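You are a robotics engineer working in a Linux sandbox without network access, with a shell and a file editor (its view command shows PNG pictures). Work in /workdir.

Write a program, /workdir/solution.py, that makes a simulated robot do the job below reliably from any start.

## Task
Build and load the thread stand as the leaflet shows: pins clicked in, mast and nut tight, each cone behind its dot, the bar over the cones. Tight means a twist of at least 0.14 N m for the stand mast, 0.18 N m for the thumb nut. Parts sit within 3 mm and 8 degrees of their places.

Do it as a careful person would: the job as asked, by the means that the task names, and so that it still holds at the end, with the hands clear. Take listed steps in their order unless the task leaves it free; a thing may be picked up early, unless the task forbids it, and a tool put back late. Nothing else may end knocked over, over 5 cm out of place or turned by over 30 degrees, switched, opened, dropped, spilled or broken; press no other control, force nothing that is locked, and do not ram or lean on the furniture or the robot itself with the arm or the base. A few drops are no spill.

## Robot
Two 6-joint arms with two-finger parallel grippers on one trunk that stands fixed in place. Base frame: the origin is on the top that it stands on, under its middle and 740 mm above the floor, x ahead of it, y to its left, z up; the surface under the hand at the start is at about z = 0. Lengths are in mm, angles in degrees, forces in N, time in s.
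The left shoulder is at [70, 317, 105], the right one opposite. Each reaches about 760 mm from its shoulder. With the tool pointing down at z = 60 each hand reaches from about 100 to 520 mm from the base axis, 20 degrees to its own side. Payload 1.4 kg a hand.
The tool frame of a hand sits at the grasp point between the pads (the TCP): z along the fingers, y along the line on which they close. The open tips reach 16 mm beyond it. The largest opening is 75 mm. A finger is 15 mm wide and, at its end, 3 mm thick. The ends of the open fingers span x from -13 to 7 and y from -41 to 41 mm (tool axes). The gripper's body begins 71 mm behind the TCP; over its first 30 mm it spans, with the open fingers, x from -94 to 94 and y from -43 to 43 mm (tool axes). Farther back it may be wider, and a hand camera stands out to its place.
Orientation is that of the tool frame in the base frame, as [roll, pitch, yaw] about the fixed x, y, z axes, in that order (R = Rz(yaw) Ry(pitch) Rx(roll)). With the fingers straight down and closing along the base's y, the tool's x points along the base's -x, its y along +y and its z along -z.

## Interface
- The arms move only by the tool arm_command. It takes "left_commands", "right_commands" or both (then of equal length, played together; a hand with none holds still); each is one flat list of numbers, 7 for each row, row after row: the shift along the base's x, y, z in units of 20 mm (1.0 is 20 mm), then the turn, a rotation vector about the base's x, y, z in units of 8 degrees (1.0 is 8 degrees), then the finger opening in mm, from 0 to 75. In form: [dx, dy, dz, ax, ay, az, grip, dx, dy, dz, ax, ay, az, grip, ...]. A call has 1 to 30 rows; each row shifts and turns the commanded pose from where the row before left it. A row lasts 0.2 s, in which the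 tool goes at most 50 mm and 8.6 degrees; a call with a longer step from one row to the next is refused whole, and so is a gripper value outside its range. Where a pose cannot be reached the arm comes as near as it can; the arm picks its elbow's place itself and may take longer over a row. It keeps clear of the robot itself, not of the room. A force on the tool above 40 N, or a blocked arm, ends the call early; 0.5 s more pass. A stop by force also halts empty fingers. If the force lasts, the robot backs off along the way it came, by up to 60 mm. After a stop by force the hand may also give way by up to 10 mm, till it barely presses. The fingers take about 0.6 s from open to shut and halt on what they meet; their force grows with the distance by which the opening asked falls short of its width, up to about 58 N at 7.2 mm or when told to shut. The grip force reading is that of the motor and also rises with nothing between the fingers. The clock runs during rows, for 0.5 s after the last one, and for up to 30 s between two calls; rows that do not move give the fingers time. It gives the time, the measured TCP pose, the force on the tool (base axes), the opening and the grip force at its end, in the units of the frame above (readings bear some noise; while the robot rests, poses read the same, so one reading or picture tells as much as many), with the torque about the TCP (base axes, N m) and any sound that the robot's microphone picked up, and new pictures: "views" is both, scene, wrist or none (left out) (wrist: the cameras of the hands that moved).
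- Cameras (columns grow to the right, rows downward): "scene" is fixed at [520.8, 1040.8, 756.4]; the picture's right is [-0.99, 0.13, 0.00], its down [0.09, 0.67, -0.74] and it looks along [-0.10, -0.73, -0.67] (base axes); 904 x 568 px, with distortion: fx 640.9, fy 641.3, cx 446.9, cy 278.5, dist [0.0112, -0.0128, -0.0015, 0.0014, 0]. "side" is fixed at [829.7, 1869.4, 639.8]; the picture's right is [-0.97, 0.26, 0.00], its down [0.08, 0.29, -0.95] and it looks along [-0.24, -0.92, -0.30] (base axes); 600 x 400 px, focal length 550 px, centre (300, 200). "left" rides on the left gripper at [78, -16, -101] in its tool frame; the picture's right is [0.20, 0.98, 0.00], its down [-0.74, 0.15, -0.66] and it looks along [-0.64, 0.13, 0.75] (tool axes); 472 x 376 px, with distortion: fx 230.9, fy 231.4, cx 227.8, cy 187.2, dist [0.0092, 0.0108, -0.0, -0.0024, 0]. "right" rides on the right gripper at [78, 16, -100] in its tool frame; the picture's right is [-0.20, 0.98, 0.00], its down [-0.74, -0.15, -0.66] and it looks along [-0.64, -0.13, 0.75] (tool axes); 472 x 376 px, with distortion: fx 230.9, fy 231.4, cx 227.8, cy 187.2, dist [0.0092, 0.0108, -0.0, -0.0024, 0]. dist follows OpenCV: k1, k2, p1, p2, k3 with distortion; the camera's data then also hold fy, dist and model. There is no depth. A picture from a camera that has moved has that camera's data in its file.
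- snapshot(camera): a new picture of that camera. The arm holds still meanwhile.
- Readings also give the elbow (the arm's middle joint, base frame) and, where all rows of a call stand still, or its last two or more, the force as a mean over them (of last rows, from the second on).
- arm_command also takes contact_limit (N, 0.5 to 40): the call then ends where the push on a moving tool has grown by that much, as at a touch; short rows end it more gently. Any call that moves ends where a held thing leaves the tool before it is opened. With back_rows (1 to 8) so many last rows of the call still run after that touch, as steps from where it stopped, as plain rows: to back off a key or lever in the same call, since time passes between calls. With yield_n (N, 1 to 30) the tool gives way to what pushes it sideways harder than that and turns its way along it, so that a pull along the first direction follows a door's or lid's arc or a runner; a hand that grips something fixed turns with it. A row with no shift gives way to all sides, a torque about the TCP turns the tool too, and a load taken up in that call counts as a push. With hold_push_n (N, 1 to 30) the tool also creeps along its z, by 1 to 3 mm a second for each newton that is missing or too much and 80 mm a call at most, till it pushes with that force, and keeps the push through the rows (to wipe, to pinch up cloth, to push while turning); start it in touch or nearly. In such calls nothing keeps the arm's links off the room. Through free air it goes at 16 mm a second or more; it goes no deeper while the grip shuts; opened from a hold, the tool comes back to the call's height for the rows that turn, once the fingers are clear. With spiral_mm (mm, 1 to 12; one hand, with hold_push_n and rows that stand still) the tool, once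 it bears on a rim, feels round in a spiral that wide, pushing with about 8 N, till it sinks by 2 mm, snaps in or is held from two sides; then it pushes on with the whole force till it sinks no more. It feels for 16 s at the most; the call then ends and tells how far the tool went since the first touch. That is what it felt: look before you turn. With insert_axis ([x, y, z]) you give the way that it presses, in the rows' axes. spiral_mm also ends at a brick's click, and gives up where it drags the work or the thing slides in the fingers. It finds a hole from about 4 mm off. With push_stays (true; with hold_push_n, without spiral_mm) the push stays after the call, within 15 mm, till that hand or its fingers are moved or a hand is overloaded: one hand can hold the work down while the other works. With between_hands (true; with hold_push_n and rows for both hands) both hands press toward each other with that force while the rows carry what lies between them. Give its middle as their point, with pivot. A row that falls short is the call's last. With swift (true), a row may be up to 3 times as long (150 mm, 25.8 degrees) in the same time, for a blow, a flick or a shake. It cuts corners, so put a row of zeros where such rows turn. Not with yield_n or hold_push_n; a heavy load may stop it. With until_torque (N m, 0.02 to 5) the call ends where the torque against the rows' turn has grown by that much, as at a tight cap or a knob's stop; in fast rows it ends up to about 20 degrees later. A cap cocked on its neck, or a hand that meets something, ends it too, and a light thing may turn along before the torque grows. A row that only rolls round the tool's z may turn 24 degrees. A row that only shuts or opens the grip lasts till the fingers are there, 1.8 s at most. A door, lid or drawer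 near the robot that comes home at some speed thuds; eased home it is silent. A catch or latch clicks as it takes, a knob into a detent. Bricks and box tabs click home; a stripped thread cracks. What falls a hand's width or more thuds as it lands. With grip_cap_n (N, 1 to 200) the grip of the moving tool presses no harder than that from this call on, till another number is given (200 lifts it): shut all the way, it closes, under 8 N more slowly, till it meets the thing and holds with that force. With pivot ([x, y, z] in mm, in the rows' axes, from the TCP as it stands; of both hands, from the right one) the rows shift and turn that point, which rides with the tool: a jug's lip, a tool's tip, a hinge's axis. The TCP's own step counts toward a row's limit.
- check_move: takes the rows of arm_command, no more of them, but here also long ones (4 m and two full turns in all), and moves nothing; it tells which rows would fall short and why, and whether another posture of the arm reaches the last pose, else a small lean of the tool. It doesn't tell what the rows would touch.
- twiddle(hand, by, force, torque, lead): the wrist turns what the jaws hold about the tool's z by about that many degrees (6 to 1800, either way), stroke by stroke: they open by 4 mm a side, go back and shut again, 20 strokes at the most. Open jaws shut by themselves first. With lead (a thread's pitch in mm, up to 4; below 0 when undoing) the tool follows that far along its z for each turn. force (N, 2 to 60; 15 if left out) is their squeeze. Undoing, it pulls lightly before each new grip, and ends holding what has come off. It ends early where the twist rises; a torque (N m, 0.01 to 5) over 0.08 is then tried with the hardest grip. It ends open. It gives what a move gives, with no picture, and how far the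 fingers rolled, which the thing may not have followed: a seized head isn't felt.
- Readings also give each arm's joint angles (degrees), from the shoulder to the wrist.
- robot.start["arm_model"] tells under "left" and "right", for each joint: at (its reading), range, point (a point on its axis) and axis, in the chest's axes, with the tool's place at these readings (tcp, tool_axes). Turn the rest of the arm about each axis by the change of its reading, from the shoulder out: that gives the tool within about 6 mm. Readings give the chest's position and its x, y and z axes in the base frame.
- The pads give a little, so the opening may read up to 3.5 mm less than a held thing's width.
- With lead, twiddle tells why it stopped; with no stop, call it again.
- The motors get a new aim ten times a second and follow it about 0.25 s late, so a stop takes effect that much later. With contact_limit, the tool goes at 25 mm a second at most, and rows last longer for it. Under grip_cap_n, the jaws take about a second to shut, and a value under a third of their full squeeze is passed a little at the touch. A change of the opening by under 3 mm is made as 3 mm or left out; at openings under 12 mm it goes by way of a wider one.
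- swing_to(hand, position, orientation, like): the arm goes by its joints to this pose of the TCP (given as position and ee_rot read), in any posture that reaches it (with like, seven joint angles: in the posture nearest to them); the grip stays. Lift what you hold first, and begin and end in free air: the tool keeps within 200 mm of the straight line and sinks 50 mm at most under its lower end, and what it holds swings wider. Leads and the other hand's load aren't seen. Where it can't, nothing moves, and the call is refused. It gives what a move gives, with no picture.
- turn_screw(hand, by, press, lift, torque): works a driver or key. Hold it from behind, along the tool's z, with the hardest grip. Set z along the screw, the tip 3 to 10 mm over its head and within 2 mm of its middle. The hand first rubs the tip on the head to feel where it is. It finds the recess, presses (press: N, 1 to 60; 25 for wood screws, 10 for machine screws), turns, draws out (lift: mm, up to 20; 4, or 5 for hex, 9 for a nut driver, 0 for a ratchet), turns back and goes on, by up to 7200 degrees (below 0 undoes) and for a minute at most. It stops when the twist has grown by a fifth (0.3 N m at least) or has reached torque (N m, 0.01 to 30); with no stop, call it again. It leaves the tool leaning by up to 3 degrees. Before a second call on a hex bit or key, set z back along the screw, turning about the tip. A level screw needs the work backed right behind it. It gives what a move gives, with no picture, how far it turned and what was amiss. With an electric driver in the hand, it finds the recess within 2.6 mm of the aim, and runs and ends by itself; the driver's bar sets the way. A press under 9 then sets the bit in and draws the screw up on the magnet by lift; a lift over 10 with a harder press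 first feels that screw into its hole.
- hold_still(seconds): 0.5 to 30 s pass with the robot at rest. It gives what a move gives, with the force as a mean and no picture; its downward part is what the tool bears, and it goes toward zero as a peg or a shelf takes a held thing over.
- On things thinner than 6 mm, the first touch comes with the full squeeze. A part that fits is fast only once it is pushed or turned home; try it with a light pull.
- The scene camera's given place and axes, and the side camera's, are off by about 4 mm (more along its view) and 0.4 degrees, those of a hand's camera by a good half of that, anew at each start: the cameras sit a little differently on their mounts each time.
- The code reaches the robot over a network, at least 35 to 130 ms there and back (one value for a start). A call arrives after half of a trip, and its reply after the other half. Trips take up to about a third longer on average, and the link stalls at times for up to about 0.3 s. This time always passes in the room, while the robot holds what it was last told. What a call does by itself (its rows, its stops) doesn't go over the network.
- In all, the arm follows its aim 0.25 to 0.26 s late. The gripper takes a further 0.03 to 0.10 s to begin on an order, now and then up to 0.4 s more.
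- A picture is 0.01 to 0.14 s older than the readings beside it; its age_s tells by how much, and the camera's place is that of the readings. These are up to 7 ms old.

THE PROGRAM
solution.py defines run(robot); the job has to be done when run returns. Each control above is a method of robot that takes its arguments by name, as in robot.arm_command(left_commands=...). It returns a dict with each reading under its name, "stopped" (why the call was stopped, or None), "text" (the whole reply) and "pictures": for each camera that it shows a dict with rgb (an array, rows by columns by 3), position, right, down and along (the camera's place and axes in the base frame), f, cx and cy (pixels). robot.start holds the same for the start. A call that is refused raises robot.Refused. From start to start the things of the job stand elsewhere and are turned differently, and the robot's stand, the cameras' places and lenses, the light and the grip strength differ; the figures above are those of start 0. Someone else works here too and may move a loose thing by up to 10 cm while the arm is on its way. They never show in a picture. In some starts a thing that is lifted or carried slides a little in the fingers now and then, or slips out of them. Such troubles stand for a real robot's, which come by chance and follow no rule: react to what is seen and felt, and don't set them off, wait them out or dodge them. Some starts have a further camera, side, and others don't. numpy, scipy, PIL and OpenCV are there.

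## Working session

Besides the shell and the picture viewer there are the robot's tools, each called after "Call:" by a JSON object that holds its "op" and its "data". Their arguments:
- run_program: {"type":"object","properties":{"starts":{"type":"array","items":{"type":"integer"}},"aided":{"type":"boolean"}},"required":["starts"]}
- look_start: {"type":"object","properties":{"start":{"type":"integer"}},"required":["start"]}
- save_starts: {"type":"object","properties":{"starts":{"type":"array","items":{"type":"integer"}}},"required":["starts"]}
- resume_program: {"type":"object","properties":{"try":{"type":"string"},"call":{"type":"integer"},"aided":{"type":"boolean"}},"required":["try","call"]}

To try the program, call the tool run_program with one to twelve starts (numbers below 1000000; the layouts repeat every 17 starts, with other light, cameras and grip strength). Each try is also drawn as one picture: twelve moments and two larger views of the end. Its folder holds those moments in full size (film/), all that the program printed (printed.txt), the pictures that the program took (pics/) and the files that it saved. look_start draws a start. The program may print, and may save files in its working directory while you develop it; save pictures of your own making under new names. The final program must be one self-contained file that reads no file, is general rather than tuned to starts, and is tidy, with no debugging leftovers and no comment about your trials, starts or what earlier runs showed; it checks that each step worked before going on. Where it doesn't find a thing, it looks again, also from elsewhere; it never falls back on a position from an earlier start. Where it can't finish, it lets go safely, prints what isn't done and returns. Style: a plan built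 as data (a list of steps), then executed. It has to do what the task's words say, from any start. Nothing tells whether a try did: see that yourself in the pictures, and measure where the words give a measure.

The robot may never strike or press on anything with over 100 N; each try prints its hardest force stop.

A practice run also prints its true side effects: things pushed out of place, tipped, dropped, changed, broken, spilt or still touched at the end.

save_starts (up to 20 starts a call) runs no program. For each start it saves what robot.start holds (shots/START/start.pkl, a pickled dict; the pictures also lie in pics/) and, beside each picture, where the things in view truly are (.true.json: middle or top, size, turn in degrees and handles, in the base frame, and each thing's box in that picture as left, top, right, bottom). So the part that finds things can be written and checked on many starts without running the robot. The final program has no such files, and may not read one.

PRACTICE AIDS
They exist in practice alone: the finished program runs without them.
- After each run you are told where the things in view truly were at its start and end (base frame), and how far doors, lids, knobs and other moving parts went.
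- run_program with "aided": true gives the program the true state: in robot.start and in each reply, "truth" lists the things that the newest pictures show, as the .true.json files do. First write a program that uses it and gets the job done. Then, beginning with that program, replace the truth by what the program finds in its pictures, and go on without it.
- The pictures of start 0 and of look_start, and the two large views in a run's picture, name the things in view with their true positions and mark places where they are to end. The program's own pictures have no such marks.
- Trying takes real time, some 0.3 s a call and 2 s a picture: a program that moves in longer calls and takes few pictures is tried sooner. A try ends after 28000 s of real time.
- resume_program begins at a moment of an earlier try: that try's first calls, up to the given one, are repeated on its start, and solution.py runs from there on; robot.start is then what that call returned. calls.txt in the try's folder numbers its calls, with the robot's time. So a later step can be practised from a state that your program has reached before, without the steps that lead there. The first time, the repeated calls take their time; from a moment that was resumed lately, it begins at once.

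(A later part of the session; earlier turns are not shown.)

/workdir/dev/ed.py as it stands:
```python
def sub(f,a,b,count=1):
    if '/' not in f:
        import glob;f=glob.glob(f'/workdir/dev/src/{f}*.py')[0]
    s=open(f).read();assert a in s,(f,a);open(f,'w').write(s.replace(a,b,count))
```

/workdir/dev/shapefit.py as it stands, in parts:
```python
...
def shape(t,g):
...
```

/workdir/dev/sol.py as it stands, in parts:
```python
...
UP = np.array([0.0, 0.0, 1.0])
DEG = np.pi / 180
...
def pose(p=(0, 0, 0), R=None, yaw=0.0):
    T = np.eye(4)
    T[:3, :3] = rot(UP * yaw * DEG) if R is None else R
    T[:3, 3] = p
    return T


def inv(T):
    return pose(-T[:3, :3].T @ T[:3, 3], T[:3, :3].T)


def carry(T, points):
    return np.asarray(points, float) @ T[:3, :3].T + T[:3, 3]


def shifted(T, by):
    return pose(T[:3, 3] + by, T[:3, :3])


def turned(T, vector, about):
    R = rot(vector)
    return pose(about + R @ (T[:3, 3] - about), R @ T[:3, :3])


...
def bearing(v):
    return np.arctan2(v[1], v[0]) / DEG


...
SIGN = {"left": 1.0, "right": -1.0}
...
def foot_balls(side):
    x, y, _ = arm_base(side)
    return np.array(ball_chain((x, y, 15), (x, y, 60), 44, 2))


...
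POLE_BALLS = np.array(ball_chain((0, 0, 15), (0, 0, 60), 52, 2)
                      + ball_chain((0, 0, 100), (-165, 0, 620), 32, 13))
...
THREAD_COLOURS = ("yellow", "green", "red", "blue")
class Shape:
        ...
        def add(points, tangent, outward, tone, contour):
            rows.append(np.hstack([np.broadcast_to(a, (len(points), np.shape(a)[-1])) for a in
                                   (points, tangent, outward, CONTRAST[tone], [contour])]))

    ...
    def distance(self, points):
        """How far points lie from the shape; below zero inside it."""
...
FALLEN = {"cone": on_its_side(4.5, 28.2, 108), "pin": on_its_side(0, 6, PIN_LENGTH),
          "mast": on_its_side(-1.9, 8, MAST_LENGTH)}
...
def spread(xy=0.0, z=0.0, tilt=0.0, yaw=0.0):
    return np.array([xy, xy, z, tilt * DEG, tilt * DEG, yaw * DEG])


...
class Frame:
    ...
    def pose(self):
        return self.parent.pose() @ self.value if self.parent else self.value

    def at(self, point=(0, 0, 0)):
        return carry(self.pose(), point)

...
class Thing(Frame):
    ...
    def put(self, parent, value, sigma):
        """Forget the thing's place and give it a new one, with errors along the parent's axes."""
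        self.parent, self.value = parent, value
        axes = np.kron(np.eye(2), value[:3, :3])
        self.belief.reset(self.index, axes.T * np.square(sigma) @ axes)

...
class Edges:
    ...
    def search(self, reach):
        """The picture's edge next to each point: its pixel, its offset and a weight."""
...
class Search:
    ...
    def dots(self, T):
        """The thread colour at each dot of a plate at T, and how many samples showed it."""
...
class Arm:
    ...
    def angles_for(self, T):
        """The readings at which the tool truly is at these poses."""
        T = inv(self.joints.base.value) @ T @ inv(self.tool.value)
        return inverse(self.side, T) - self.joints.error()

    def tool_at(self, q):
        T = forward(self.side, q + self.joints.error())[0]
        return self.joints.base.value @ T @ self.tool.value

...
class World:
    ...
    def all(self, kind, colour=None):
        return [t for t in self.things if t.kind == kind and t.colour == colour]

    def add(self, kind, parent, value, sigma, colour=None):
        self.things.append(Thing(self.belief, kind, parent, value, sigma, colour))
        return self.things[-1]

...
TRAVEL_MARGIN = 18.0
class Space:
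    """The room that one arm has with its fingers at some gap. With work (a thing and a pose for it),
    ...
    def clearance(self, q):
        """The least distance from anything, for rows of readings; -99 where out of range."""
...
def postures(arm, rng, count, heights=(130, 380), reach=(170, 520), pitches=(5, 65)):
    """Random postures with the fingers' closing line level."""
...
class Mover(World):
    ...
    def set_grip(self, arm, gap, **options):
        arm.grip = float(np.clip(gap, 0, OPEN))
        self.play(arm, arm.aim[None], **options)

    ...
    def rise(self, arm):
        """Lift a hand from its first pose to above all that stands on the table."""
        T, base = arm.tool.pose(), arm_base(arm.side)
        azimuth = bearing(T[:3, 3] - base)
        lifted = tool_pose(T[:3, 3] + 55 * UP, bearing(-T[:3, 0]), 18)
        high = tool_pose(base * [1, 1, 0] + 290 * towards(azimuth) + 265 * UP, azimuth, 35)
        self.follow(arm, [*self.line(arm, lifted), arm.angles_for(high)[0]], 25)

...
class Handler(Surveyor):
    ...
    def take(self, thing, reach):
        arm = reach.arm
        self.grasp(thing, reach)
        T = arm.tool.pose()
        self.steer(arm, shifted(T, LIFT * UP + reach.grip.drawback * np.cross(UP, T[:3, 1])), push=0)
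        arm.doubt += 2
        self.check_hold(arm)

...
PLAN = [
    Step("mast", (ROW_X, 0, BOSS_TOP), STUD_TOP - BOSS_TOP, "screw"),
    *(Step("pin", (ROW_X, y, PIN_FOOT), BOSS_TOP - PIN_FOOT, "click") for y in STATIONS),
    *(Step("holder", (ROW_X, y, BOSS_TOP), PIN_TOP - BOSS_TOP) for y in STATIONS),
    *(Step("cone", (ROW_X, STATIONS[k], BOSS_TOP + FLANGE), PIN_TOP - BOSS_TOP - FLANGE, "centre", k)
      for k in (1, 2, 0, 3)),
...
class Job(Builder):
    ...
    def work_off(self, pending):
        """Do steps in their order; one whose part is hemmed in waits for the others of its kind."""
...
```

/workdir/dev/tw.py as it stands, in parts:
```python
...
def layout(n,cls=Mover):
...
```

```bash
cd /workdir && grep -n -e CARRY -e TROUBLE -e closed -e RESULT -e DROPPED -e FOUND runs/023_start8/notes.txt | cut -c1-220; ls runs/023_start8 runs/023_start8/film; tail -5 runs/023_start8/printed.txt
```

```text
5:#8 t17 CARRY green cone 4.35 right 35 10 40 P[439.92 57.40 33.65][0.01 0.01 -0.07]
11:#16 t28 closed green cone 44.50 P[-0.67 0.38 81.00][-12.18 144.99 4.28]
14:#22 t45 DROPPED green cone [203.22 266.48 18.67]
15:#22 t45 TROUBLE the green cone has slipped out of the fingers
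18:#26 t48 FOUND green cone 0 P[241.83 250.67 28.20][73.76 71.81 -68.18]
20:#27 t48 TROUBLE no arm can bring the cone to its place
22:#30 t56 TROUBLE no arm can bring the cone to its place
24:#33 t62 TROUBLE no arm can bring the cone to its place
26:#36 t68 TROUBLE no arm can bring the cone to its place
28:#38 t73 TROUBLE no arm can bring the cone to its place
30:#40 t78 TROUBLE no arm can bring the cone to its place
32:#42 t82 RESULT failed the cone at 58 mm along the row no arm can bring the cone to its place
34:#45 t93 CARRY red cone 5.61 right 25 350 30 P[441.06 -59.44 33.66][0.01 0.01 -0.22]
40:#52 t102 closed red cone 44.80 P[-1.10 -0.13 81.15][13.67 154.68 -3.43]
43:#58 t113 DROPPED red cone [471.96 -400.56 27.68]
44:#58 t113 TROUBLE the red cone has slipped out of the fingers
54:#77 t160 TROUBLE the red cone is nowhere to be found
57:#81 t162 FOUND red cone 0 P[468.10 -400.88 -0.00][-0.00 0.00 0.01]
59:#82 t162 CARRY red cone 5.59 right 25 350 30 P[441.19 -60.23 33.63][0.02 0.02 -0.32]
60:#82 t162 RESULT righted the cone at -58 mm along the row
62:#83 t162 CARRY mast 4.40 left 25 290 320 P[441.49 -2.27 29.65][0.02 0.02 -0.33]
68:#91 t178 closed mast 23.90 P[0.09 -0.06 133.63][90.73 129.44 -20.27]
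71:#98 t196 DROPPED mast [205.35 379.59 25.79]
72:#98 t196 TROUBLE the mast has slipped out of the fingers
75:#102 t198 FOUND mast 0 P[254.10 474.92 8.00][-96.45 43.75 99.70]
77:#103 t198 CARRY mast 4.42 left 55 0 320 P[441.56 -1.96 29.65][0.02 0.02 -0.30]
84:#111 t208 closed mast 23.90 P[-6.67 -0.01 133.60][-0.22 125.50 -0.22]
102:#133 t237 closed mast 23.90 P[-0.43 0.55 134.71][53.62 147.09 -11.50]
112:#145 t253 closed mast 24.30 P[0.39 0.84 131.03][0.26 154.94 0.67]
119:#154 t269 closed mast 23.90 P[1.84 2.16 132.52][-0.15 154.82 0.50]
125:#162 t284 closed mast 23.90 P[-0.06 0.91 134.51][0.06 155.03 0.04]
130:#168 t296 closed mast 23.90 P[2.47 1.53 131.86][-0.79 155.01 0.55]
135:#174 t307 closed mast 23.90 P[3.08 1.51 131.76][0.08 154.96 0.79]
140:#180 t318 closed mast 23.90 P[1.41 1.30 134.31][-0.51 154.60 0.11]
145:#186 t329 closed mast 23.90 P[2.03 1.21 133.85][-0.77 154.90 0.52]
150:#192 t340 closed mast 23.90 P[0.82 1.16 133.29][-0.41 155.19 0.56]
155:#198 t351 closed mast 24.30 P[2.43 1.33 131.54][-0.53 154.77 1.09]
160:#204 t363 closed mast 23.90 P[-0.26 0.96 135.29][-0.51 155.25 0.35]
164:#209 t374 closed mast 23.90 P[-0.19 0.06 133.99][-0.17 155.23 0.50]
171:#217 t386 closed mast 23.90 P[0.18 1.13 131.38][0.02 155.06 0.46]
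177:#224 t398 closed mast 23.90 P[-0.02 -0.08 135.90][-0.30 154.79 -0.11]
182:#231 t410 closed mast 23.90 P[0.34 1.01 132.22][-0.31 154.91 0.39]
187:#238 t421 closed mast 23.90 P[-2.25 0.85 138.35][66.20 141.79 -14.75]
192:#245 t430 RESULT done the mast at 0 mm along the row
194:#246 t430 CARRY pin 4.20 left 15 300 340 P[437.95 136.08 15.95][0.01 0.04 0.19]
200:#253 t440 closed pin 10.60 P[-0.01 -0.25 58.93][83.20 144.17 -10.77]
203:#259 t452 DROPPED pin [561.11 359.37 25.94]
204:#259 t452 TROUBLE the pin has slipped out of the fingers
207:#263 t455 FOUND pin 0 P[544.33 359.75 5.99][-124.18 6.54 124.18]
209:#264 t455 CARRY pin 3.00 left -80 180 180 P[197.78 -223.57 6.00][-80.32 61.41 80.32]
215:#271 t464 closed pin 10.30 P[-10.91 -0.96 60.62][137.72 -0.02 115.78]
225:#283 t479 CARRY pin 3.90 right 60 0 50 P[438.41 136.67 15.96][0.01 0.04 0.11]
231:#291 t494 closed pin 13.70 P[-13.63 -0.23 60.27][-0.30 120.07 -0.47]
249:#313 t524 TROUBLE the pin is not where it was
257:#323 t537 FOUND pin 3 P[174.90 -148.26 6.00][58.73 75.41 -58.73]
260:#324 t537 CARRY pin 2.69 right 60 0 50 P[438.04 136.59 15.95][0.01 0.04 0.06]
262:#327 t553 TROUBLE the pin is not where it was
266:#331 t555 FOUND pin 0 P[196.98 -224.33 6.00][-80.45 61.31 80.45]
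269:#332 t555 CARRY pin 3.91 right 60 0 50 P[438.18 136.80 15.94][0.01 0.04 0.07]
275:#339 t570 closed pin 11.00 P[-13.31 2.41 59.59][-0.29 120.10 0.53]
299:#369 t607 closed pin 10.60 P[0.92 -0.14 60.42][-53.55 115.34 27.99]
311:#382 t621 RESULT done the pin at 135 mm along the row
runs/023_start8:
belief.pkl
calls.txt
film
film.png
log.pkl
notes.txt
pics
printed.txt
solution.py

runs/023_start8/film:
00_0s.png
01_29s.png
02_62s.png
03_89s.png
04_148s.png
05_187s.png
06_276s.png
07_391s.png
08_455s.png
09_506s.png
10_557s.png
11_629s.png
```

```bash
cd /workdir && sed -n 225,260p runs/023_start8/notes.txt | cut -c1-260; cat runs/023_start8/printed.txt | tail -30
```

```text
#283 t479 CARRY pin 3.90 right 60 0 50 P[438.41 136.67 15.96][0.01 0.04 0.11]
#286 t490 look right pla49/0.9 pin64/0.7 bar111/1.0 nut32/0.8
#286 t490   settle [-0.46 3.12 0.02] 0.71
#288 t492 look right pin69/0.9 bar121/1.0 nut37/0.9
#290 t493 look right pin75/0.8 bar123/1.0 nut38/0.8
#290 t493   settle [0.10 -0.09 -1.46] 0.22
#291 t494 closed pin 13.70 P[-13.63 -0.23 60.27][-0.30 120.07 -0.47]
#293 t495 look right pla33/1.0 pin47/0.3 bar138/1.0 nut36/0.8
#293 t495 inhand P[-14.03 -0.14 60.08][-0.13 119.99 -0.24] 13.70 47/0.34
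#295 t502 look right pla244/0.9 lea68/0.5 pin47/0.1 hol48/0.6 hol34/0.6 cus52/0.8 hol57/0.6
#295 t502 inhand P[-13.85 -0.14 60.29][-0.16 120.04 -0.25] 13.70 47/0.11
#297 t504 look right pla227/0.9 lea75/0.7 pin41/0.2 hol49/0.6 hol34/0.6 cus51/0.9 hol59/0.6
#297 t504 inhand P[-13.83 -0.14 60.21][-0.15 120.06 -0.26] 13.70 41/0.22
#303 t513 look right pla205/0.9 lea77/0.8 pin37/0.1 hol49/0.6 hol24/0.4 cus52/0.8 hol59/0.7
#303 t513 inhand P[-13.79 -0.14 60.21][-0.16 120.06 -0.26] 13.70 37/0.14
#303 t513 probe pin (0, 0) [-1.36 1.16 -0.60] [-0.72 1.21 -1.57] [-2.84 -0.89 -3.94] -1.40
#304 t514 lower [0.00 1.13 4.73] [-0.40 0.30 -1.80]
#306 t516   REPLY arm_command None ['heard: thud, thud']
#308 t518 look right lea70/0.9 mas48/1.0 pin49/0.2 hol38/0.5 cus32/0.8 hol55/0.1
#308 t518 ANEW pin 4.47 P[18.01 135.09 20.87][0.00 0.00 0.00]
#310 t521 look right lea67/0.9 pin33/0.5 hol36/0.8 cus13/1.0 hol55/0.1
#310 t521   settle [-3.65 -1.80 -13.96] 2.26
#311 t522   settle [-0.62 1.40 -1.33] 0.26
#313 t524 look right pla103/0.7 lea77/0.8 pin62/0.4 hol48/0.4 cus51/0.8 hol60/0.2
#313 t524 TROUBLE the pin is not where it was
#316 t526 look scene pla143/0.9 lea109/0.3 rac116/0.2 mas22/0.9 pin13/0.2 hol42/1.0 hol43/1.0 hol34/1.0 con19/0.9 con53/0.9 con17/0.8 con29/1.0 bar132/0.9 nut18/0.2 cus37/0.9 hol28/0.7
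#316 t526 REVIEW rack 116 0.16 [169.92 42.74 -0.04] [169.92 42.74 -0.04]
#316 t526 REVIEW nut 18 0.17 [304.05 -25.54 -0.00] [304.05 -25.54 -0.00]
#317 t526 look right lea67/0.9 hol40/0.8 cus19/0.9 hol58/0.1
#319 t531 look left pla240/0.9 lea39/0.4 mas65/0.8 hol44/0.9 hol30/1.0 cus37/0.9 hol22/0.8
#321 t534 look left pla315/1.0 lea56/0.8 mas19/0.8 hol24/1.0 hol25/1.0 con45/1.0 con45/0.8 con42/0.9 bar74/1.0 nut28/1.0 cus35/0.9 hol39/0.8
#323 t537 look left pla309/0.9 lea42/0.6 rac41/0.1 mas32/0.8 pin25/0.2 pin20/0.2 hol17/1.0 hol37/1.0 con42/0.9 con42/0.7 con44/0.9 bar118/1.0 nut26/1.0 cus33/0.9 hol39/0.8
#323 t537 FOUND pin 3 P[174.90 -148.26 6.00][58.73 75.41 -58.73]
#324 t537 look scene pla211/0.9 lea124/0.3 rac116/0.1 mas30/0.9 pin38/0.8 hol42/1.0 hol43/1.0 hol34/1.0 con48/0.9 con19/0.7 con29/1.0 bar131/0.9 cus37/0.9 hol42/1.0
#324 t537 REVIEW rack 116 0.07 [170.13 42.80 -0.05] [170.13 42.80 -0.05]
#324 t537 CARRY pin 2.69 right 60 0 50 P[438.04 136.59 15.95][0.01 0.04 0.06]
```

View /workdir/runs/023_start8/film/09_506s.png

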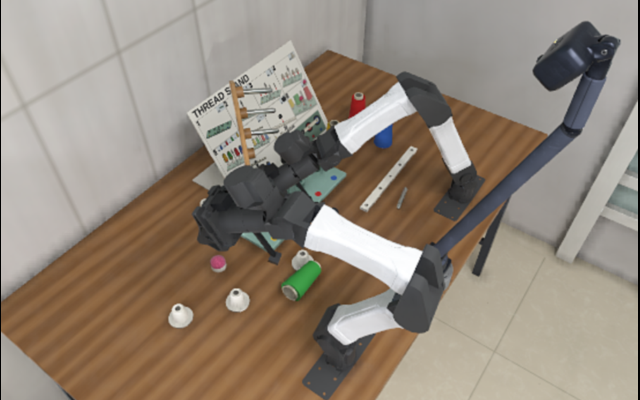

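```bash
cd /workdir && cat > tmp/t43.py <<'E'
import re,glob,collections,numpy as np
G=collections.defaultdict(list);S=collections.defaultdict(list)
for f in sorted(glob.glob('runs/019_*/notes.txt')+glob.glob('runs/02[0-3]_*/notes.txt')):
    kind=None
    for l in open(f):
        m=re.search(r'closed (?:\w+ )?(mast|pin|holder|cone|bar|nut|cushion) ([\d.]+)',l)
        if m: kind=m[1];G[kind].append(float(m[2]))
        m=re.search(r'inhand .*\] ([\d.]+) (\d+)/([\d.]+)',l)
        if m: S[kind].append((int(m[2]),float(m[3]),f[5:16],l.split()[0],float(m[1])))
for k in G:
    print(k,len(G[k]),np.percentile(G[k],[0,2,10,50,90,98,100]).round(1))
    s=[x for x in S[k] if x[0]>=10]
    print('   ',len(S[k]),len(s),np.percentile([x[0] for x in S[k]],[0,10,50]),np.percentile([x[1] for x in s],[0,1,3,10,50]).round(2),[x for x in s if x[1]<0.42][:12])
E
python3 tmp/t43.py
```

```text
mast 227 [23.8 23.9 23.9 24.  24.1 24.1 24.3]
    73 73 [84.  85.6 96. ] [0.53 0.63 0.69 0.86 0.92] []
pin 72 [10.3 10.4 10.4 10.6 10.8 11.  13.7]
    304 304 [20. 25. 35.] [0.11 0.34 0.68 0.75 0.92] [(44, 0.41, '023_start14', '#229', 10.8), (47, 0.34, '023_start8/', '#293', 13.7), (47, 0.11, '023_start8/', '#295', 13.7), (41, 0.22, '023_start8/', '#297', 13.7), (37, 0.14, '023_start8/', '#303', 13.7)]
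holder 49 [29.5 30.  30.4 31.3 32.5 32.7 32.8]
    198 198 [61. 71. 78.] [0.2  0.26 0.61 0.75 0.95] [(76, 0.26, '019_start3/', '#317', 30.0), (73, 0.26, '019_start3/', '#319', 30.0), (70, 0.3, '019_start3/', '#322', 30.0), (63, 0.38, '019_start3/', '#329', 30.0), (61, 0.2, '019_start3/', '#334', 30.0)]
cone 60 [42.4 43.6 44.1 44.6 45.4 45.7 46. ]
    295 295 [ 55.   91.4 105. ] [0.62 0.64 0.67 0.74 0.9 ] []
bar 15 [20.8 20.8 21.  21.2 21.3 21.3 21.3]
    44 44 [145. 151. 156.] [0.63 0.63 0.64 0.66 0.85] []
nut 255 [26.8 27.  27.  27.9 28.9 29.1 29.1]
    53 53 [32. 32. 34.] [0.69 0.72 0.75 0.78 0.86] []
cushion 9 [36.4 36.4 36.6 37.  37.1 37.1 37.1]
    38 38 [29.  30.7 57.5] [0.19 0.25 0.34 0.4  0.62] [(30, 0.4, '020_start10', '#770', 37.1), (36, 0.39, '020_start13', '#793', 36.7), (34, 0.38, '020_start13', '#799', 36.7), (29, 0.34, '020_start6/', '#806', 37.1), (32, 0.19, '020_start9/', '#739', 37.0)]
```

```bash
cd /workdir && for s in 0 14 16; do echo == $s; grep -n -e CARRY -e TROUBLE -e RESULT -e DROPPED -e FOUND runs/023_start$s/notes.txt | cut -c1-170 | awk '!/no arm can bring/ || !seen++' | head -22; done; cat dev/rp.py | head -80; cat dev/tw.py
```

```text
== 0
5:#8 t21 CARRY green cone 6.17 left 20 300 30 P[494.87 225.62 33.67][0.02 0.01 -44.92]
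14:#23 t53 DROPPED green cone [193.95 -240.23 28.11]
15:#23 t53 TROUBLE the green cone has slipped out of the fingers
18:#27 t55 FOUND green cone 0 P[202.94 -214.46 28.20][-50.94 84.10 47.08]
20:#28 t55 TROUBLE no arm can bring the cone to its place
34:#45 t94 CARRY red cone 6.25 left 20 290 20 P[412.10 141.70 33.63][0.04 0.03 -45.12]
36:#48 t102 TROUBLE the red cone is not where it was
39:#52 t103 FOUND red cone 0 P[266.61 -92.08 0.05][0.00 -0.00 0.04]
41:#53 t103 CARRY red cone 6.24 left 20 300 20 P[412.75 141.37 33.62][0.05 0.03 -45.25]
50:#66 t128 DROPPED red cone [355.64 -189.14 21.88]
51:#66 t128 TROUBLE the red cone has slipped out of the fingers
55:#70 t130 FOUND red cone 0 P[312.85 -36.39 28.20][50.66 84.21 -46.83]
57:#71 t130 CARRY red cone 2.76 right 70 0 220 P[286.54 217.24 0.00][0.00 -0.00 -156.10]
59:#74 t146 TROUBLE the red cone is not where it was
62:#78 t148 FOUND red cone 0 P[376.60 -101.66 28.25][-116.58 28.67 107.78]
74:#96 t181 CARRY mast 4.28 left 25 70 30 P[452.31 182.23 29.60][0.09 0.05 -45.12]
83:#109 t202 DROPPED mast [222.95 60.75 19.90]
84:#109 t202 TROUBLE the mast has slipped out of the fingers
87:#113 t204 FOUND mast 0 P[249.47 55.33 8.00][-58.94 73.12 60.93]
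89:#114 t204 CARRY mast 3.00 left 55 0 30 P[451.88 183.29 29.59][0.09 0.05 -45.06]
177:#227 t430 RESULT done the mast at 0 mm along the row
179:#228 t430 CARRY pin 4.31 left 15 80 40 P[547.65 278.04 16.05][0.09 0.05 -45.16]
== 14
5:#8 t19 CARRY green cone 6.09 right 20 330 20 P[439.57 -138.97 33.67][-0.01 0.01 -0.05]
15:#23 t47 DROPPED green cone [184.62 -161.31 23.55]
16:#23 t47 TROUBLE the green cone has slipped out of the fingers
19:#27 t49 FOUND green cone 0 P[212.47 -164.16 28.20][7.19 94.30 -6.64]
21:#28 t49 CARRY green cone 4.27 right 70 0 60 P[460.23 171.14 0.00][-0.00 -0.00 -11.79]
31:#39 t73 TROUBLE there is no clear way for the right arm
35:#45 t96 TROUBLE there is no clear way for the right arm
39:#51 t120 TROUBLE there is no clear way for the right arm
43:#58 t146 TROUBLE there is no clear way for the right arm
47:#64 t171 TROUBLE there is no clear way for the right arm
51:#70 t195 TROUBLE there is no clear way for the right arm
55:#77 t221 RESULT failed the cone at 58 mm along the row there is no clear way for the right arm
62:#92 t249 CARRY red cone 6.12 right 20 320 10 P[438.76 -257.30 33.73][-0.00 0.02 -0.15]
71:#107 t286 DROPPED red cone [571.78 -23.43 20.64]
72:#107 t286 TROUBLE the red cone has slipped out of the fingers
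82:#125 t325 TROUBLE the red cone is nowhere to be found
88:#135 t341 FOUND red cone 3 P[559.22 -42.98 28.20][-131.36 1.87 121.43]
91:#136 t341 TROUBLE no arm can bring the cone to its place
105:#158 t389 CARRY mast 4.21 right 25 40 10 P[438.82 -198.87 29.71][-0.01 0.03 -0.15]
114:#171 t410 DROPPED mast [405.01 176.13 20.75]
115:#171 t410 TROUBLE the mast has slipped out of the fingers
119:#177 t417 FOUND mast 1 P[424.50 119.17 8.00][116.43 16.70 -120.35]
== 16
5:#8 t15 CARRY green cone 5.51 right 25 350 30 P[439.69 -41.39 33.64][-0.01 0.01 0.36]
14:#22 t41 DROPPED green cone [349.87 -355.94 26.26]
15:#22 t41 TROUBLE the green cone has slipped out of the fingers
18:#26 t43 FOUND green cone 0 P[343.41 -378.26 28.20][90.71 58.65 -83.85]
20:#27 t43 TROUBLE no arm can bring the cone to its place
35:#46 t92 CARRY red cone 6.22 right 20 340 20 P[439.83 -158.35 33.67][-0.02 0.01 0.20]
44:#59 t119 DROPPED red cone [271.01 -154.69 26.64]
45:#59 t119 TROUBLE the red cone has slipped out of the fingers
48:#62 t120 FOUND red cone 0 P[278.35 -128.30 28.20][-41.26 87.75 38.14]
64:#78 t160 CARRY mast 4.30 right 25 50 30 P[439.45 -100.66 29.63][-0.02 0.02 0.17]
73:#91 t181 DROPPED mast [288.00 -212.66 21.21]
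74:#91 t181 TROUBLE the mast has slipped out of the fingers
77:#95 t184 FOUND mast 0 P[284.05 -209.22 8.00][-82.46 57.16 85.24]
79:#96 t184 CARRY mast 4.24 right 100 0 0 P[239.60 -134.04 8.00][52.47 76.35 -54.24]
94:#115 t211 CARRY mast 2.60 right 65 0 30 P[439.44 -100.35 29.65][-0.01 0.01 0.23]
169:#214 t401 RESULT done the mast at 0 mm along the row
171:#215 t401 CARRY pin 4.19 left 15 310 330 P[438.51 34.41 15.92][-0.00 0.02 0.24]
180:#229 t424 DROPPED pin [473.29 358.81 22.50]
181:#229 t424 TROUBLE the pin has slipped out of the fingers
184:#233 t426 FOUND pin 0 P[393.32 308.81 6.01][-21.55 88.11 21.56]
186:#234 t426 CARRY pin 3.84 left 100 0 0 P[365.94 214.40 6.00][74.73 65.60 -74.73]
203:#253 t450 CARRY pin 2.51 left 65 0 320 P[438.06 35.29 15.91][-0.01 0.02 0.33]
import sys;sys.path.insert(0,'/workdir/dev')
from vt import *
class R: pass
def world_of(L,cls=World):
    r=R();r.start=L[0][2];return cls(r)
def feed(w,e):
    if 'left_position' in e[2]:
        for a in w.arms.values(): a.read(e[2])
def tonepic(v):
    pal=np.array([(128,95,65),(110,110,110),(255,255,255),(0,0,0),(130,200,180),(255,100,170),(230,200,0),(0,160,0),(200,0,0),(0,0,220)],np.uint8)
    im=pal[v.tones()];im[v.hidden()>0]//=2;im[v.hidden()>0,2]+=90;return im
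def aims(L):
    """yield (i, side, aim q, read q, joint torque) from a log, tracking the commanded pose"""
    w=world_of(L);C={s:forward(s,w.arms[s].q)[0][0] for s in SIGN}
    for i,e in enumerate(L[1:],1):
        if 'left_position' not in e[2]: continue
        feed(w,e)
        for s in SIGN:
            rows=e[1].get(s+'_commands')
            if rows is None: continue
            for r in np.reshape(rows,(-1,7)): C[s]=pose(C[s][:3,3]+20*r[:3],rot(r[3:6]*8*DEG)@C[s][:3,:3])
            a=w.arms[s];T,P,A=[x[0] for x in forward(s,a.q)]
            tau=np.cross(A,T[:3,3]-P)@a.force/1000+A@a.torque
            if e[2]['stopped'] or 'out of reach' in e[2]['text']: C[s]=T;continue
            yield i,s,inverse(s,C[s])[0],a.q,tau
import sol as _sol
def load_cp(path):
    import base64,zlib,io
    _sol.LOG=None
    return _sol._U(io.BytesIO(zlib.decompress(base64.b64decode(open(path).read())))).load()
def aims2(L,cp):
    w,_=load_cp(cp);C={s:forward(s,w.arms[s].aim)[0][0] for s in SIGN}
    for i,e in enumerate(L[1:],1):
        if 'left_position' not in e[2]: continue
        feed(w,e)
        for s in SIGN:
            rows=e[1].get(s+'_commands')
            if rows is None: continue
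            for r in np.reshape(rows,(-1,7)): C[s]=pose(C[s][:3,3]+20*r[:3],rot(r[3:6]*8*DEG)@C[s][:3,:3])
            a=w.arms[s];T,P,A=[x[0] for x in forward(s,a.q)]
            yield i,s,inverse(s,C[s])[0],a.q,np.cross(A,T[:3,3]-P)@a.force/1000+A@a.torque
from rp import *
def layout(n,cls=Mover):
    r=R();r.start=pickle.load(open(f'/workdir/shots/{n}/start.pkl','rb'));w=cls(r)
    V=[w.view('scene',r.start['pictures']['scene'])];v=V[0]
    w.plate=pl=w.discover(V,'plate')
    TR=truth(n)
    for o in TR:
        k=KIND.get(o['name'])
        if k in (None,'pin','mast'): continue
        col=None
        if k=='cone':
            col=max([c for c in THREAD_COLOURS if not w.all('cone',c)],key=lambda c:sum(v.lookup(v.tones(),v.project(np.array([*o['centre'][:2],z])))==TONES.index(c) for z in range(10,100,5)))
        w.add(k,w.table,pose((*o['centre'][:2],0),yaw=o['yaw']-90),spread(.3,.05,.02,.3),col)
    m=[o for o in TR if o['name']=='stand mast'][0];ps=[o for o in TR if o['name']=='spool pin']
    d=np.mean([o['centre'][:2] for o in ps],0)-m['centre'][:2]
    w.rack=w.add('rack',w.table,pose((*m['centre'][:2],0),yaw=bearing(d)-90)@pose((0,-RACK_MAST,0)),spread(.7,.05,.02,.5))
    for r,val,s in IN_RACK: w.add(r,w.rack,val,s)
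    ea=w.add('easel',w.table,pl.pose()@pose((250,-55,0)),spread(25,0,0,4));lf=w.add('leaflet',ea,LEAFLET_ON_EASEL,spread(1,1,.5,.1))
    w.trial(V,[lf],.45,100)
    return w
```

```bash
cd /workdir && grep -h -A0 -e "slipped" -e "FOUND" -e SLID runs/019_*/notes.txt runs/020_*/notes.txt /dev/null -H | cut -c6-190 | head -50; sed -n 21,40p runs/023_start14/notes.txt | cut -c1-200
```

```text
019_start2/notes.txt:#267 t416 FOUND holder 0 P[448.47 267.90 -0.02][-0.00 -0.00 -0.01]

019_start2/notes.txt:#716 t1109 SLID cushion 0.24 0.43 P[-0.01 -0.01 -5.13][-0.03 0.00 -0.00]

019_start3/notes.txt:#304 t434 FOUND holder 1 P[291.09 301.20 -0.02][0.00 -0.00 0.07]

019_start3/notes.txt:#314 t446 SLID holder 0.49 0.66 P[-0.07 2.21 -1.62][-2.54 0.23 0.00]

019_start3/notes.txt:#319 t457 SLID holder 0.21 0.26 P[-0.01 -0.09 5.37][-0.02 -0.05 0.00]

019_start3/notes.txt:#322 t460 SLID holder 0.19 0.30 P[-0.02 -0.04 5.14][-0.04 -0.01 0.00]

019_start3/notes.txt:#329 t470 SLID holder 0.14 0.24 P[0.02 -0.02 -10.56][0.04 0.01 -0.00]
019_start3/notes.txt:#329 t470 SLID holder 0.24 0.38 P[0.02 -0.73 15.60][-2.03 -0.29 -0.01]

019_start3/notes.txt:#726 t1089 SLID cushion 0.38 0.47 P[0.01 -0.00 -5.30][0.04 -0.01 0.00]

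020_start0/notes.txt:#329 t514 FOUND green cone 0 P[179.24 -29.55 0.00][0.00 -0.00 -0.01]

020_start10/notes.txt:#208 t324 SLID pin 0.88 0.96 P[0.06 0.02 6.13][-0.06 0.02 0.00]

020_start10/notes.txt:#590 t821 SLID nut 0.78 0.94 P[0.74 0.09 -0.13][0.07 0.70 -0.00]

020_start13/notes.txt:#529 t776 TROUBLE the bar has slipped out of the fingers

020_start13/notes.txt:#533 t778 FOUND bar 0 P[214.75 -35.45 -0.02][-0.00 0.00 -1.33]

020_start14/notes.txt:#20 t35 SLID mast 0.76 0.83 P[0.06 0.09 -2.04][0.02 0.01 -0.01]

020_start14/notes.txt:#181 t315 SLID pin 0.80 1.00 P[0.21 0.43 4.04][-0.46 0.00 0.00]

020_start14/notes.txt:#215 t376 SLID pin 0.86 0.94 P[-0.04 -0.01 0.62][-0.07 0.08 0.01]

020_start14/notes.txt:#276 t457 SLID holder 0.13 0.98 P[4.86 6.03 6.96][0.59 -0.35 0.07]

020_start5/notes.txt:#489 t701 TROUBLE the bar has slipped out of the fingers

020_start5/notes.txt:#493 t703 FOUND bar 0 P[327.56 -263.12 0.01][-0.00 -0.00 33.73]

020_start5/notes.txt:#523 t745 TROUBLE the bar has slipped out of the fingers

020_start5/notes.txt:#527 t747 FOUND bar 0 P[200.30 -95.58 -0.03][0.01 -0.00 10.54]

020_start8/notes.txt:#440 t596 TROUBLE the red cone has slipped out of the fingers

020_start9/notes.txt:#324 t514 SLID holder 0.86 0.96 P[-0.02 -0.10 -0.61][-0.40 0.10 0.00]

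020_start9/notes.txt:#413 t629 TROUBLE the red cone has slipped out of the fingers

020_start9/notes.txt:#418 t633 FOUND red cone 0 P[540.01 -492.20 0.04][-0.00 0.00 -0.08]
#28 t49 CARRY green cone 4.27 right 70 0 60 P[460.23 171.14 0.00][-0.00 -0.00 -11.79]
#30 t59 look right pla185/0.8 rac131/0.9 mas60/0.9 pin23/0.9 con20/1.0 con99/1.0 bar61/1.0
#30 t59   settle [-3.69 -1.84 -0.03] 1.11
#32 t61 look right pla148/0.9 rac105/0.9 mas44/0.9 con122/1.0 bar35/1.0
#34 t62 look right pla99/0.8 rac79/0.8 mas32/0.9 con129/1.0 bar16/1.0
#34 t62   settle [2.14 -0.04 -0.31] 0.41
#35 t64   settle [-0.81 0.38 0.94] 0.14
#36 t65 closed green cone 42.40 P[1.26 -0.09 83.30][-0.04 109.84 -0.10]
#38 t67 look right pla159/0.9 rac112/0.9 mas47/0.9 con84/1.0 bar31/1.0 nut32/0.9
#38 t67 inhand P[0.57 -0.12 83.45][0.05 109.70 -0.01] 42.40 84/0.99
#39 t73 TROUBLE there is no clear way for the right arm
#43 t89 look left pla114/1.0 lea29/1.0 rac116/0.9 pin22/1.0 pin35/0.9 pin37/0.9 hol45/0.9 hol41/1.0 cus37/1.0
#44 t89 look right pla159/0.9 rac112/0.9 mas47/0.9 con84/1.0 bar31/1.0 nut32/0.8
#44 t89 inhand P[0.64 -0.11 83.49][0.07 109.92 0.02] 42.40 84/0.96
#45 t96 TROUBLE there is no clear way for the right arm
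#49 t113 look left pla166/0.9 lea51/1.0 rac206/0.8 mas78/0.9 pin31/1.0 pin33/0.8 pin32/0.7 pin33/0.8 hol38/0.9 hol37/1.0 hol41/0.9 con43/0.8 con42/0.7 con41/0.8 bar96/0.9 cus41/0.8
#50 t113 look right pla159/0.9 rac112/0.8 mas47/0.8 con85/1.0 bar31/1.0 nut32/0.8
#50 t113 inhand P[0.74 -0.07 83.55][0.05 110.15 -0.01] 42.40 85/0.98
#51 t120 TROUBLE there is no clear way for the right arm
#55 t137 look left pla166/0.9 lea56/1.0 rac195/0.8 mas45/0.7 pin34/0.7 pin36/0.8 pin36/0.9 pin36/0.9 hol44/1.0 hol39/0.9 con45/0.8 con36/0.9 con43/0.9 bar35/1.0 nut15/0.6
```

```bash
cd /workdir && cat dev/ed.py dev/build.py; sed -n 1,192p dev/src/30_belief.py | grep -n -e "^class " -e "    def " ; cat dev/vt.py | head -30
```

```text
def sub(f,a,b,count=1):
    if '/' not in f:
        import glob;f=glob.glob(f'/workdir/dev/src/{f}*.py')[0]
    s=open(f).read();assert a in s,(f,a);open(f,'w').write(s.replace(a,b,count))
"""build.py [experiment.py [checkpoint file]] | final"""
import glob,sys,re
src=''.join(open(f).read() for f in sorted(glob.glob('/workdir/dev/src/*.py')))
log=open('/workdir/dev/log.py').read()
open('/workdir/dev/sol.py','w').write(src+log)
if sys.argv[1:]==['final']:
    open('/workdir/solution.py','w').write(''.join(l for l in src.splitlines(True) if not l.rstrip().endswith('# DBG')).rstrip()+'\n')
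elif len(sys.argv)>1:
    state=''
    if len(sys.argv)>2: state=f"STATE_N={re.search(r'cp(\d+)',sys.argv[2])[1]}\nSTATE='{open(sys.argv[2]).read()}'\n"
    open('/workdir/solution.py','w').write(src+log+open(sys.argv[1]).read()+state)
3:class Belief:
6:    def __init__(self):
10:    def admit(self, frame, sigma):
17:    def reset(self, index, cov):
22:    def loosen(self, index, sigma):
25:    def nudge(self, change):
30:    def observe(self, slopes, miss, sigma):
38:    def drop_last(self):
42:    def save(self):
45:    def restore(self, saved):
60:class Frame:
63:    def __init__(self, belief, parent, value, sigma):
67:    def pose(self):
70:    def at(self, point=(0, 0, 0)):
73:    def nudge(self, change):
76:    def twists(self):
85:class Fixed:
88:    def __init__(self, parent, T):
91:    def pose(self):
95:class Joints:
103:    def __init__(self, belief, side):
110:    def update(self, q):
120:    def error(self):
123:    def solved(self):
129:    def pose(self):
132:    def nudge(self, change):
135:    def twists(self):
143:class Thing(Frame):
146:    def __init__(self, belief, kind, parent, value, sigma, colour=None):
153:    def put(self, parent, value, sigma):
159:    def hand_over(self, parent):
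168:    def rides_on(self, other):
171:    def outline(self, eye, step):
175:class Fingers:
180:    def __init__(self, tool, gap):
183:    def outline(self, eye, step):
import sys;sys.path.insert(0,'/workdir/dev')
import json,glob,pickle,time
from sol import *
from base import readlog
from mont import mont,lab
np.set_printoptions(precision=2,suppress=True,linewidth=170)
KIND={'cone holder':'holder','overlock cone':'cone','guide bar':'bar','pin cushion':'cushion','spool pin':'pin','stand mast':'mast','thumb nut':'nut'}
def truth(n):
    out=[]
    for f in glob.glob(f'/workdir/shots/{n}/pics/*.true.json'):
        for t in json.load(open(f))['things']:
            if not any(o['name']==t['name'] and norm(np.array(o['centre'])-t['centre'])<3 for o in out): out.append(t)
    return out
class H:
    def __init__(s,b,side,start):
        s.side=side;s.joints=Joints(b,side,s.rd(start));s.take(start)
        s.tool=Frame(b,s.joints,pose(),spread(3,3,3,3))
        s.mount=Frame(b,s.tool,inv(s.joints.pose())@camera_pose(start['pictures'][side]),spread(2,3.5,.25,.25))
    def rd(s,r): return inverse(s.side,pose(r[s.side+'_position'],Rotation.from_euler('xyz',r[s.side+'_ee_rot'],degrees=True).as_matrix()))[0]
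    def take(s,r):
        s.q=s.rd(r);s.gap=r[s.side+'_finger_gap'];s.joints.update(s.q)
    def balls(s):
        T,p,a=forward(s.side,s.q);hb=hand_balls(s.side,s.gap)
        return np.vstack([np.c_[carry(s.tool.pose(),hb[:,:3]),hb[:,3]],link_balls(p,a,s.side)[0],foot_balls(s.side)])
def draw(view,things,scale=3,others=None,im=None):
    if im is None: im=cv2.resize(view.raw,None,fx=scale,fy=scale,interpolation=cv2.INTER_CUBIC)
    for t in things:
        e=Edges(view,[t],[o for o in (others or things) if o.shape])
        if not len(e): continue
        uv=view.project(e.points());_,off,w=e.search(2)
```

```bash
cd /workdir && sed -n 60,192p dev/src/30_belief.py
```

```text
class Frame:
    """An uncertain pose relative to a parent frame (None: the robot's base frame)."""

    def __init__(self, belief, parent, value, sigma):
        self.belief, self.parent, self.value = belief, parent, value
        belief.admit(self, sigma)

    def pose(self):
        return self.parent.pose() @ self.value if self.parent else self.value

    def at(self, point=(0, 0, 0)):
        return carry(self.pose(), point)

    def nudge(self, change):
        self.value = self.value @ pose(change[:3], rot(change[3:]))

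    def twists(self):
        """How each error moves this frame: rows of shift at the base's origin, then of turn."""
        out = self.parent.twists() if self.parent else np.zeros((6, len(self.belief.cov)))
        T = self.pose()
        out[:3, self.index[:3]] = out[3:, self.index[3:]] = T[:3, :3]
        out[:3, self.index[3:]] = np.cross(T[:3, 3], T[:3, :3].T).T
        return out


class Fixed:
    """A pose that is taken as sure relative to a frame."""

    def __init__(self, parent, T):
        self.parent, self.value, self.twists = parent, inv(parent.pose()) @ T, parent.twists

    def pose(self):
        return self.parent.pose() @ self.value


class Joints:
    """An arm's read angles, put right by a lasting offset and a changing play in each joint and by
    an error of its base. The errors cancel at the TCP in the posture in which it was zeroed."""

    OFFSET = np.array([0.5, 0.6, 0.9, 3.0, 1.4, 2.6])
    PLAY = np.array([0.15, 0.15, 0.2, 0.3, 0.3, 0.25])
    ZEROED = np.array([0.5, 25, 74, 82, 90, 0.5])

    def __init__(self, belief, side):
        self.belief, self.side, self.q, self.value = belief, side, self.ZEROED, np.zeros(12)
        self.parent = self.base = Frame(belief, None, pose(), spread(60, 60, 0.7, 0.05))
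        self.cached = (None, None)
        belief.admit(self, np.r_[self.OFFSET, self.PLAY])
        belief.observe(twists_at(self.twists(), self.pose()[:3, 3])[:3], np.zeros(3), 1.5)

    def update(self, q):
        """Take a new reading; the play is forgotten as far as the joints have moved."""
        keep = np.exp(-(np.abs(q - self.q) + 0.1 * norm(q - self.q)) / 2) * 0.97
        play, cov = self.index[6:], self.belief.cov
        self.value[6:] *= keep
        cov[play] *= keep[:, None]
        cov[:, play] *= keep
        self.belief.loosen(play, self.PLAY * np.sqrt(1 - keep ** 2))
        self.q = q

    def error(self):
        return self.value[:6] + self.value[6:]

    def solved(self):
        q = self.q + self.error()
        if not np.array_equal(q, self.cached[0]):
            self.cached = q, [a[0] for a in forward(self.side, q)]
        return self.cached[1]

    def pose(self):
        return self.base.value @ self.solved()[0]

    def nudge(self, change):
        self.value = self.value + change

    def twists(self):
        _, points, axes = self.solved()
        points, axes = carry(self.base.value, points), axes @ self.base.value[:3, :3].T
        out = self.base.twists()
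        out[:, self.index] = np.tile(np.c_[np.cross(points, axes), axes].T * DEG, 2)
        return out


class Thing(Frame):
    """A thing on the table, on another thing or in a hand; its origin is the middle of its foot."""

    def __init__(self, belief, kind, parent, value, sigma, colour=None):
        super().__init__(belief, parent, value, sigma)
        self.kind, self.colour = kind, colour
        self.plainness = 1.0  # lowered when the thing has proved hard to make out
        self.name = f"{colour} {kind}" if colour else kind
        self.shape = cone_shape(colour) if kind == "cone" else SHAPES[kind]

    def put(self, parent, value, sigma):
        """Forget the thing's place and give it a new one, with errors along the parent's axes."""
        self.parent, self.value = parent, value
        axes = np.kron(np.eye(2), value[:3, :3])
        self.belief.reset(self.index, axes.T * np.square(sigma) @ axes)

    def hand_over(self, parent):
        """From now on the thing rides with another frame; what is known of its place is kept."""
        T = self.pose()
        twists = twists_at(self.twists() - parent.twists(), T[:3, 3])
        change = np.eye(len(self.belief.cov))
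        change[self.index] = np.vstack([T[:3, :3].T @ twists[:3], T[:3, :3].T @ twists[3:]])
        self.belief.cov = change @ self.belief.cov @ change.T
        self.parent, self.value = parent, inv(parent.pose()) @ T

    def rides_on(self, other):
        return self.parent is other or isinstance(self.parent, Thing) and self.parent.rides_on(other)

    def outline(self, eye, step):
        return self.shape.outline(eye, step)


class Fingers:
    """The open fingers as a mark by which a hand's camera finds its place on the hand."""

    shape = None

    def __init__(self, tool, gap):
        self.pose, self.twists, self.gap = tool.pose, tool.twists, gap

    def outline(self, eye, step):
        rows = []
        for finger, (a, b) in itertools.product((-1, 1), FINGER_EDGES):
            points = (np.linspace(a, b, 16) + (0, self.gap / 2, 0)) * (1, finger, 1)
            tangent = unit(points[-1] - points[0])
            outward = finger * unit(np.cross(points[0] - eye, tangent))
            rows += [np.r_[p, tangent, outward, CONTRAST["dark"], 0] for p in points]
        return np.array(rows)
```

```bash
cd /workdir && cat > dev/dry.py <<'E'
"""kinematic dry run of the job: no robot, no pictures"""
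import sys;sys.path.insert(0,'/workdir/dev')
from tw import *
import sol,collections
class V:
    support=collections.defaultdict(lambda:(100,1.0))
class Dry(Job):
    trace=''
    def play(s,arm,ends,**o):
        s.busy=arm;arm.aim=arm.q=np.array(ends[-1]);arm.joints.q=arm.q
        arm.gap=max(arm.grip,s.width) if arm.grip==0 else arm.grip
    def follow(s,arm,path,pace=0,push=None): s.play(arm,path)
    def look(s,name,picture=None): return V()
    def review(s): return V()
    def reconsider(s,*a): pass
    def centre_in_hand(s,arm): pass
    def close_on(s,reach,thing,sq): s.width=reach.grip.width;s.set_grip(reach.arm,0)
    def check_hold(s,arm): pass
    def click(s,reach): pass
    def screw(s,*a): pass
    def inspect(s,*a): pass
    def swivel(s,bar): bar.value=pose(bar.value[:3,3])
    def choose(s,step,later):
        c=super().choose(step,later);s.trace+=f' {c.take.arm.side[0]}{c.take.lean:.0f}h{c.take.grip.height:.0f}/{c.merit:.0f}'+('' if c.put.place.parent is s.plate else '>')
        return c
    def recover(s,t):
        if not s.trace.endswith(f'[{str(t)[:22]}]'): s.trace+=f'[{str(t)[:22]}]'
        super().recover(t)
sol.note=lambda *a:None
sol.checkpoint=lambda *a:None
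def world(n,kind):
    w=layout(n,Dry);w.dots=THREAD_COLOURS
    for a in w.arms.values(): w.rise(a)
    for s in PLAN:
        if s.kind==kind: break
        P=[t for t in w.all(s.kind) if t.parent is not w.plate];P[0].put(w.plate,pose(s.foot),spread());w.done.add(s)
    return w
def fell(w,t,rng):
    balls=t.shape.balls()
    def room(T):
        pts=carry(T,balls[:,:3]);feet=np.vstack([POLE_BALLS[:1],*(foot_balls(s)[:1] for s in SIGN)])
        return min(min((o.shape.distance(carry(inv(o.pose()),pts))-balls[:,3]).min() for o in w.things if o is not t),(cdist(pts,feet[:,:3])-feet[:,3]-balls[:,3:]).min()-15,pts[:,0].min()-40)
    while True:
        p=t.at()+rng.uniform(0,.6)*(w.plate.at()-t.at())
        T=pose((*(p[:2]+rng.normal(size=2)*40),0),yaw=rng.uniform(0,360))@FALLEN[t.kind]
        if room(T)>0: break
    if t.kind=='cone':
        apex=carry(T,(0,0,360))*[1,1,0];sense=rng.choice([-1,1])
        for k in range(int(rng.uniform(0,45)/.3)):
            N=turned(T,sense*UP*.3*DEG,apex)
            if room(N)<0: break
            T=N
    t.put(w.table,T,spread());return T,room(T)
E
cat > tmp/t44.py <<'E'
import sys;sys.path.insert(0,'/workdir/dev')
from dry import *
import copy,pickle
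sol.ATTEMPTS=3
kind=sys.argv[1]
for arg in sys.argv[2:]:
    n,_,only=arg.partition(':');n=int(n)
    w0=world(n,kind);w0.robot=None
    for rep in range(4):
        if only and rep!=int(only): continue
        w=copy.deepcopy(w0);rng=np.random.default_rng(n*10+rep);t0=time.time()
        steps=[s for s in PLAN if s.kind==kind]
        if kind=='cone':
            for s in steps[:rep]: w.all(kind,w.dots[s.dot])[0].put(w.plate,pose(s.foot),spread())
            steps=steps[rep:]
        t=w.all(kind,w.dots[steps[0].dot] if kind=='cone' else None)[0]
        T,room=fell(w,t,rng);res='ok'
        class Stop(Exception): pass
        def insp(step,thing):
            if t.parent is w.plate: raise Stop
        w.inspect=insp
        try: w.work_off(list(steps))
        except Stop: pass
        except Trouble as e: res='FAILED '+str(e)
        print(f'{n}:{rep} {carry(T,(0,0,54))[:2].round()} {bearing(T[:3,2]):.0f} room {room:.0f}:',w.trace,res,'%.0fs'%(time.time()-t0),flush=True)
E
python3 - <<'E'
import sys;sys.path.insert(0,'dev')
from ed import sub
sub('80',"if not -6 < arm.gap - reach.grip.width < 5:","if not -6 < arm.gap - reach.grip.width < 0.1 * reach.grip.width:")
E
python3 dev/build.py; export OMP_NUM_THREADS=1; (timeout 560 python3 tmp/t44.py cone 1 2 3 > tmp/o1.txt 2>&1 & timeout 560 python3 tmp/t44.py cone 4 5 6 > tmp/o2.txt 2>&1; wait); cat tmp/o1.txt tmp/o2.txt
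```

```text
1:0 [ 322. -359.] 69 room 0:  r70h82/3> l35h82/3 ok 4s
1:1 [ 530. -371.] 147 room 0:  r-80h82/3> l70h82/4> l20h82/6> r30h82/3 ok 19s
1:2 [ 336. -360.] 121 room 1:  r60h82/3> l25h82/5 ok 5s
1:3 [ 247. -330.] 164 room 0:  r-110h82/-7> r-80h82/4> l70h82/5> l30h82/3> r30h82/5 ok 18s
2:0 [ 388. -380.] 94 room 0: [no arm can bring the c] r30h82/3 r25h82/6 r20h82/6 r-80h82/1> r60h82/4> l40h82/4 ok 26s
2:1 [ 471. -446.] -135 room 1: [no arm can bring the c] r25h82/6 r20h82/6 r60h82/3>[there is no clear way ] FAILED there is no clear way for the right arm 65s
2:2 [ 409. -371.] -41 room 0:  r100h82/5> r60h82/5> l30h82/5 ok 11s
2:3 [ 533. -638.] -161 room 190:  r60h82/-3> r45h82/3 ok 6s
3:0 [ 400. -278.] -58 room 1: [no arm can bring the c] r30h82/3 r40h82/4 r20h82/6 r70h82/2>[there is no clear way ] l30h82/4 ok 53s
3:1 [ 562. -445.] 56 room 96: [no arm can bring the c] r40h82/4 r20h82/6[no arm can bring the c] FAILED no arm can bring the cone to its place 24s
3:2 [ 431. -375.] 153 room 0: [no arm can bring the c] r20h82/6 r-80h82/3> r60h82/3> r40h82/4 ok 21s
3:3 [ 382. -255.] -171 room 1: [no arm can bring the c] FAILED no arm can bring the cone to its place 11s
4:0 [ 332. -402.] 162 room 0:  r-80h82/4> l70h82/4> l35h82/4 ok 9s
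4:1 [ 461. -502.] 137 room 3:  r-80h82/1> l70h82/4> l20h82/6> r30h82/3 ok 11s
4:2 [ 445. -393.] 23 room 0:  r115h82/4> l60h82/4> l25h82/6 ok 10s
4:3 [ 411. -312.] 26 room 0: [no arm can bring the c] FAILED no arm can bring the cone to its place 10s
5:0 [ 426. -360.] -132 room 33:  r-110h82/-12> l-80h82/3> l60h82/4> l35h82/4 ok 17s
5:1 [ 403. -310.] -12 room 2: [no arm can bring the c] r35h82/4 r20h82/6[no arm can bring the c] FAILED no arm can bring the cone to its place 24s
5:2 [ 507. -243.] 89 room 1: [no arm can bring the c] r20h82/6[no arm can bring the c] FAILED no arm can bring the cone to its place 23s
5:3 [ 293. -410.] 63 room 0:  r65h82/4> l20h82/6> r20h82/6 ok 8s
6:0 [ 294. -235.] -82 room 1: [no arm can bring the c] r30h82/3 r45h82/3 r20h82/6[no arm can bring the c] FAILED no arm can bring the cone to its place 26s
6:1 [ 653. -345.] 102 room 69: [no arm can bring the c] r45h82/3 r20h82/6[no arm can bring the c] FAILED no arm can bring the cone to its place 26s
6:2 [ 522. -167.] -113 room 0: [no arm can bring the c] r20h82/6[no arm can bring the c] FAILED no arm can bring the cone to its place 24s
6:3 [ 535. -318.] -96 room 98:  r70h82/1> l45h82/3 ok 10s
```

```bash
cd /workdir && cat > tmp/t45.py <<'E'
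import sys;sys.path.insert(0,'/workdir/dev')
from dry import *
import copy
n,rep=map(int,sys.argv[1].split(':'));kind='cone'
w=world(n,kind);rng=np.random.default_rng(n*10+rep)
steps=[s for s in PLAN if s.kind==kind]
for s in steps[:rep]: w.all(kind,w.dots[s.dot])[0].put(w.plate,pose(s.foot),spread())
steps=steps[rep:];t=w.all(kind,w.dots[steps[0].dot])[0];T,room=fell(w,t,rng)
old=Space.route
def route(s,a,b,rng,margin=TRAVEL_MARGIN):
    r=old(s,a,b,rng,margin)
    if r is None:
        print('fail',s.arm.side,a,b,s.clearance([a,b]),s.arm.tool_at(np.array([a,b]))[:,:3,3])
        for q in (a,b):
            T=s.arm.tool_at(q[None])[0]
            print([s.clearance(s.arm.angles_for(shifted(T,z*UP)))[0].round(1) for z in (5,10,20,40,80,120)])
        print(np.percentile(s.clearance(postures(s.arm,rng,250)),[10,50,90]))
        raise SystemExit
    return r
Space.route=route
sol.ATTEMPTS=1
w.work_off(steps)
E
export OMP_NUM_THREADS=1; python3 tmp/t45.py 2:1 & python3 tmp/t45.py 3:0; wait
```

```text
fail right [-40.8   30.93  94.15  51.95  55.61  95.27] [65.15 30.55 88.64  0.81 89.96 -0.02] [24.81 31.  ] [[ 451.14 -465.75   53.77]
 [ 305.05  229.48  107.  ]]
[np.float64(26.9), np.float64(29.0), np.float64(33.4), np.float64(42.5), np.float64(63.0), np.float64(57.3)]
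[np.float64(35.0), np.float64(34.5), np.float64(32.5), np.float64(23.3), np.float64(9.2), np.float64(-9.0)]
[-1.69 57.19 63.  ]
```

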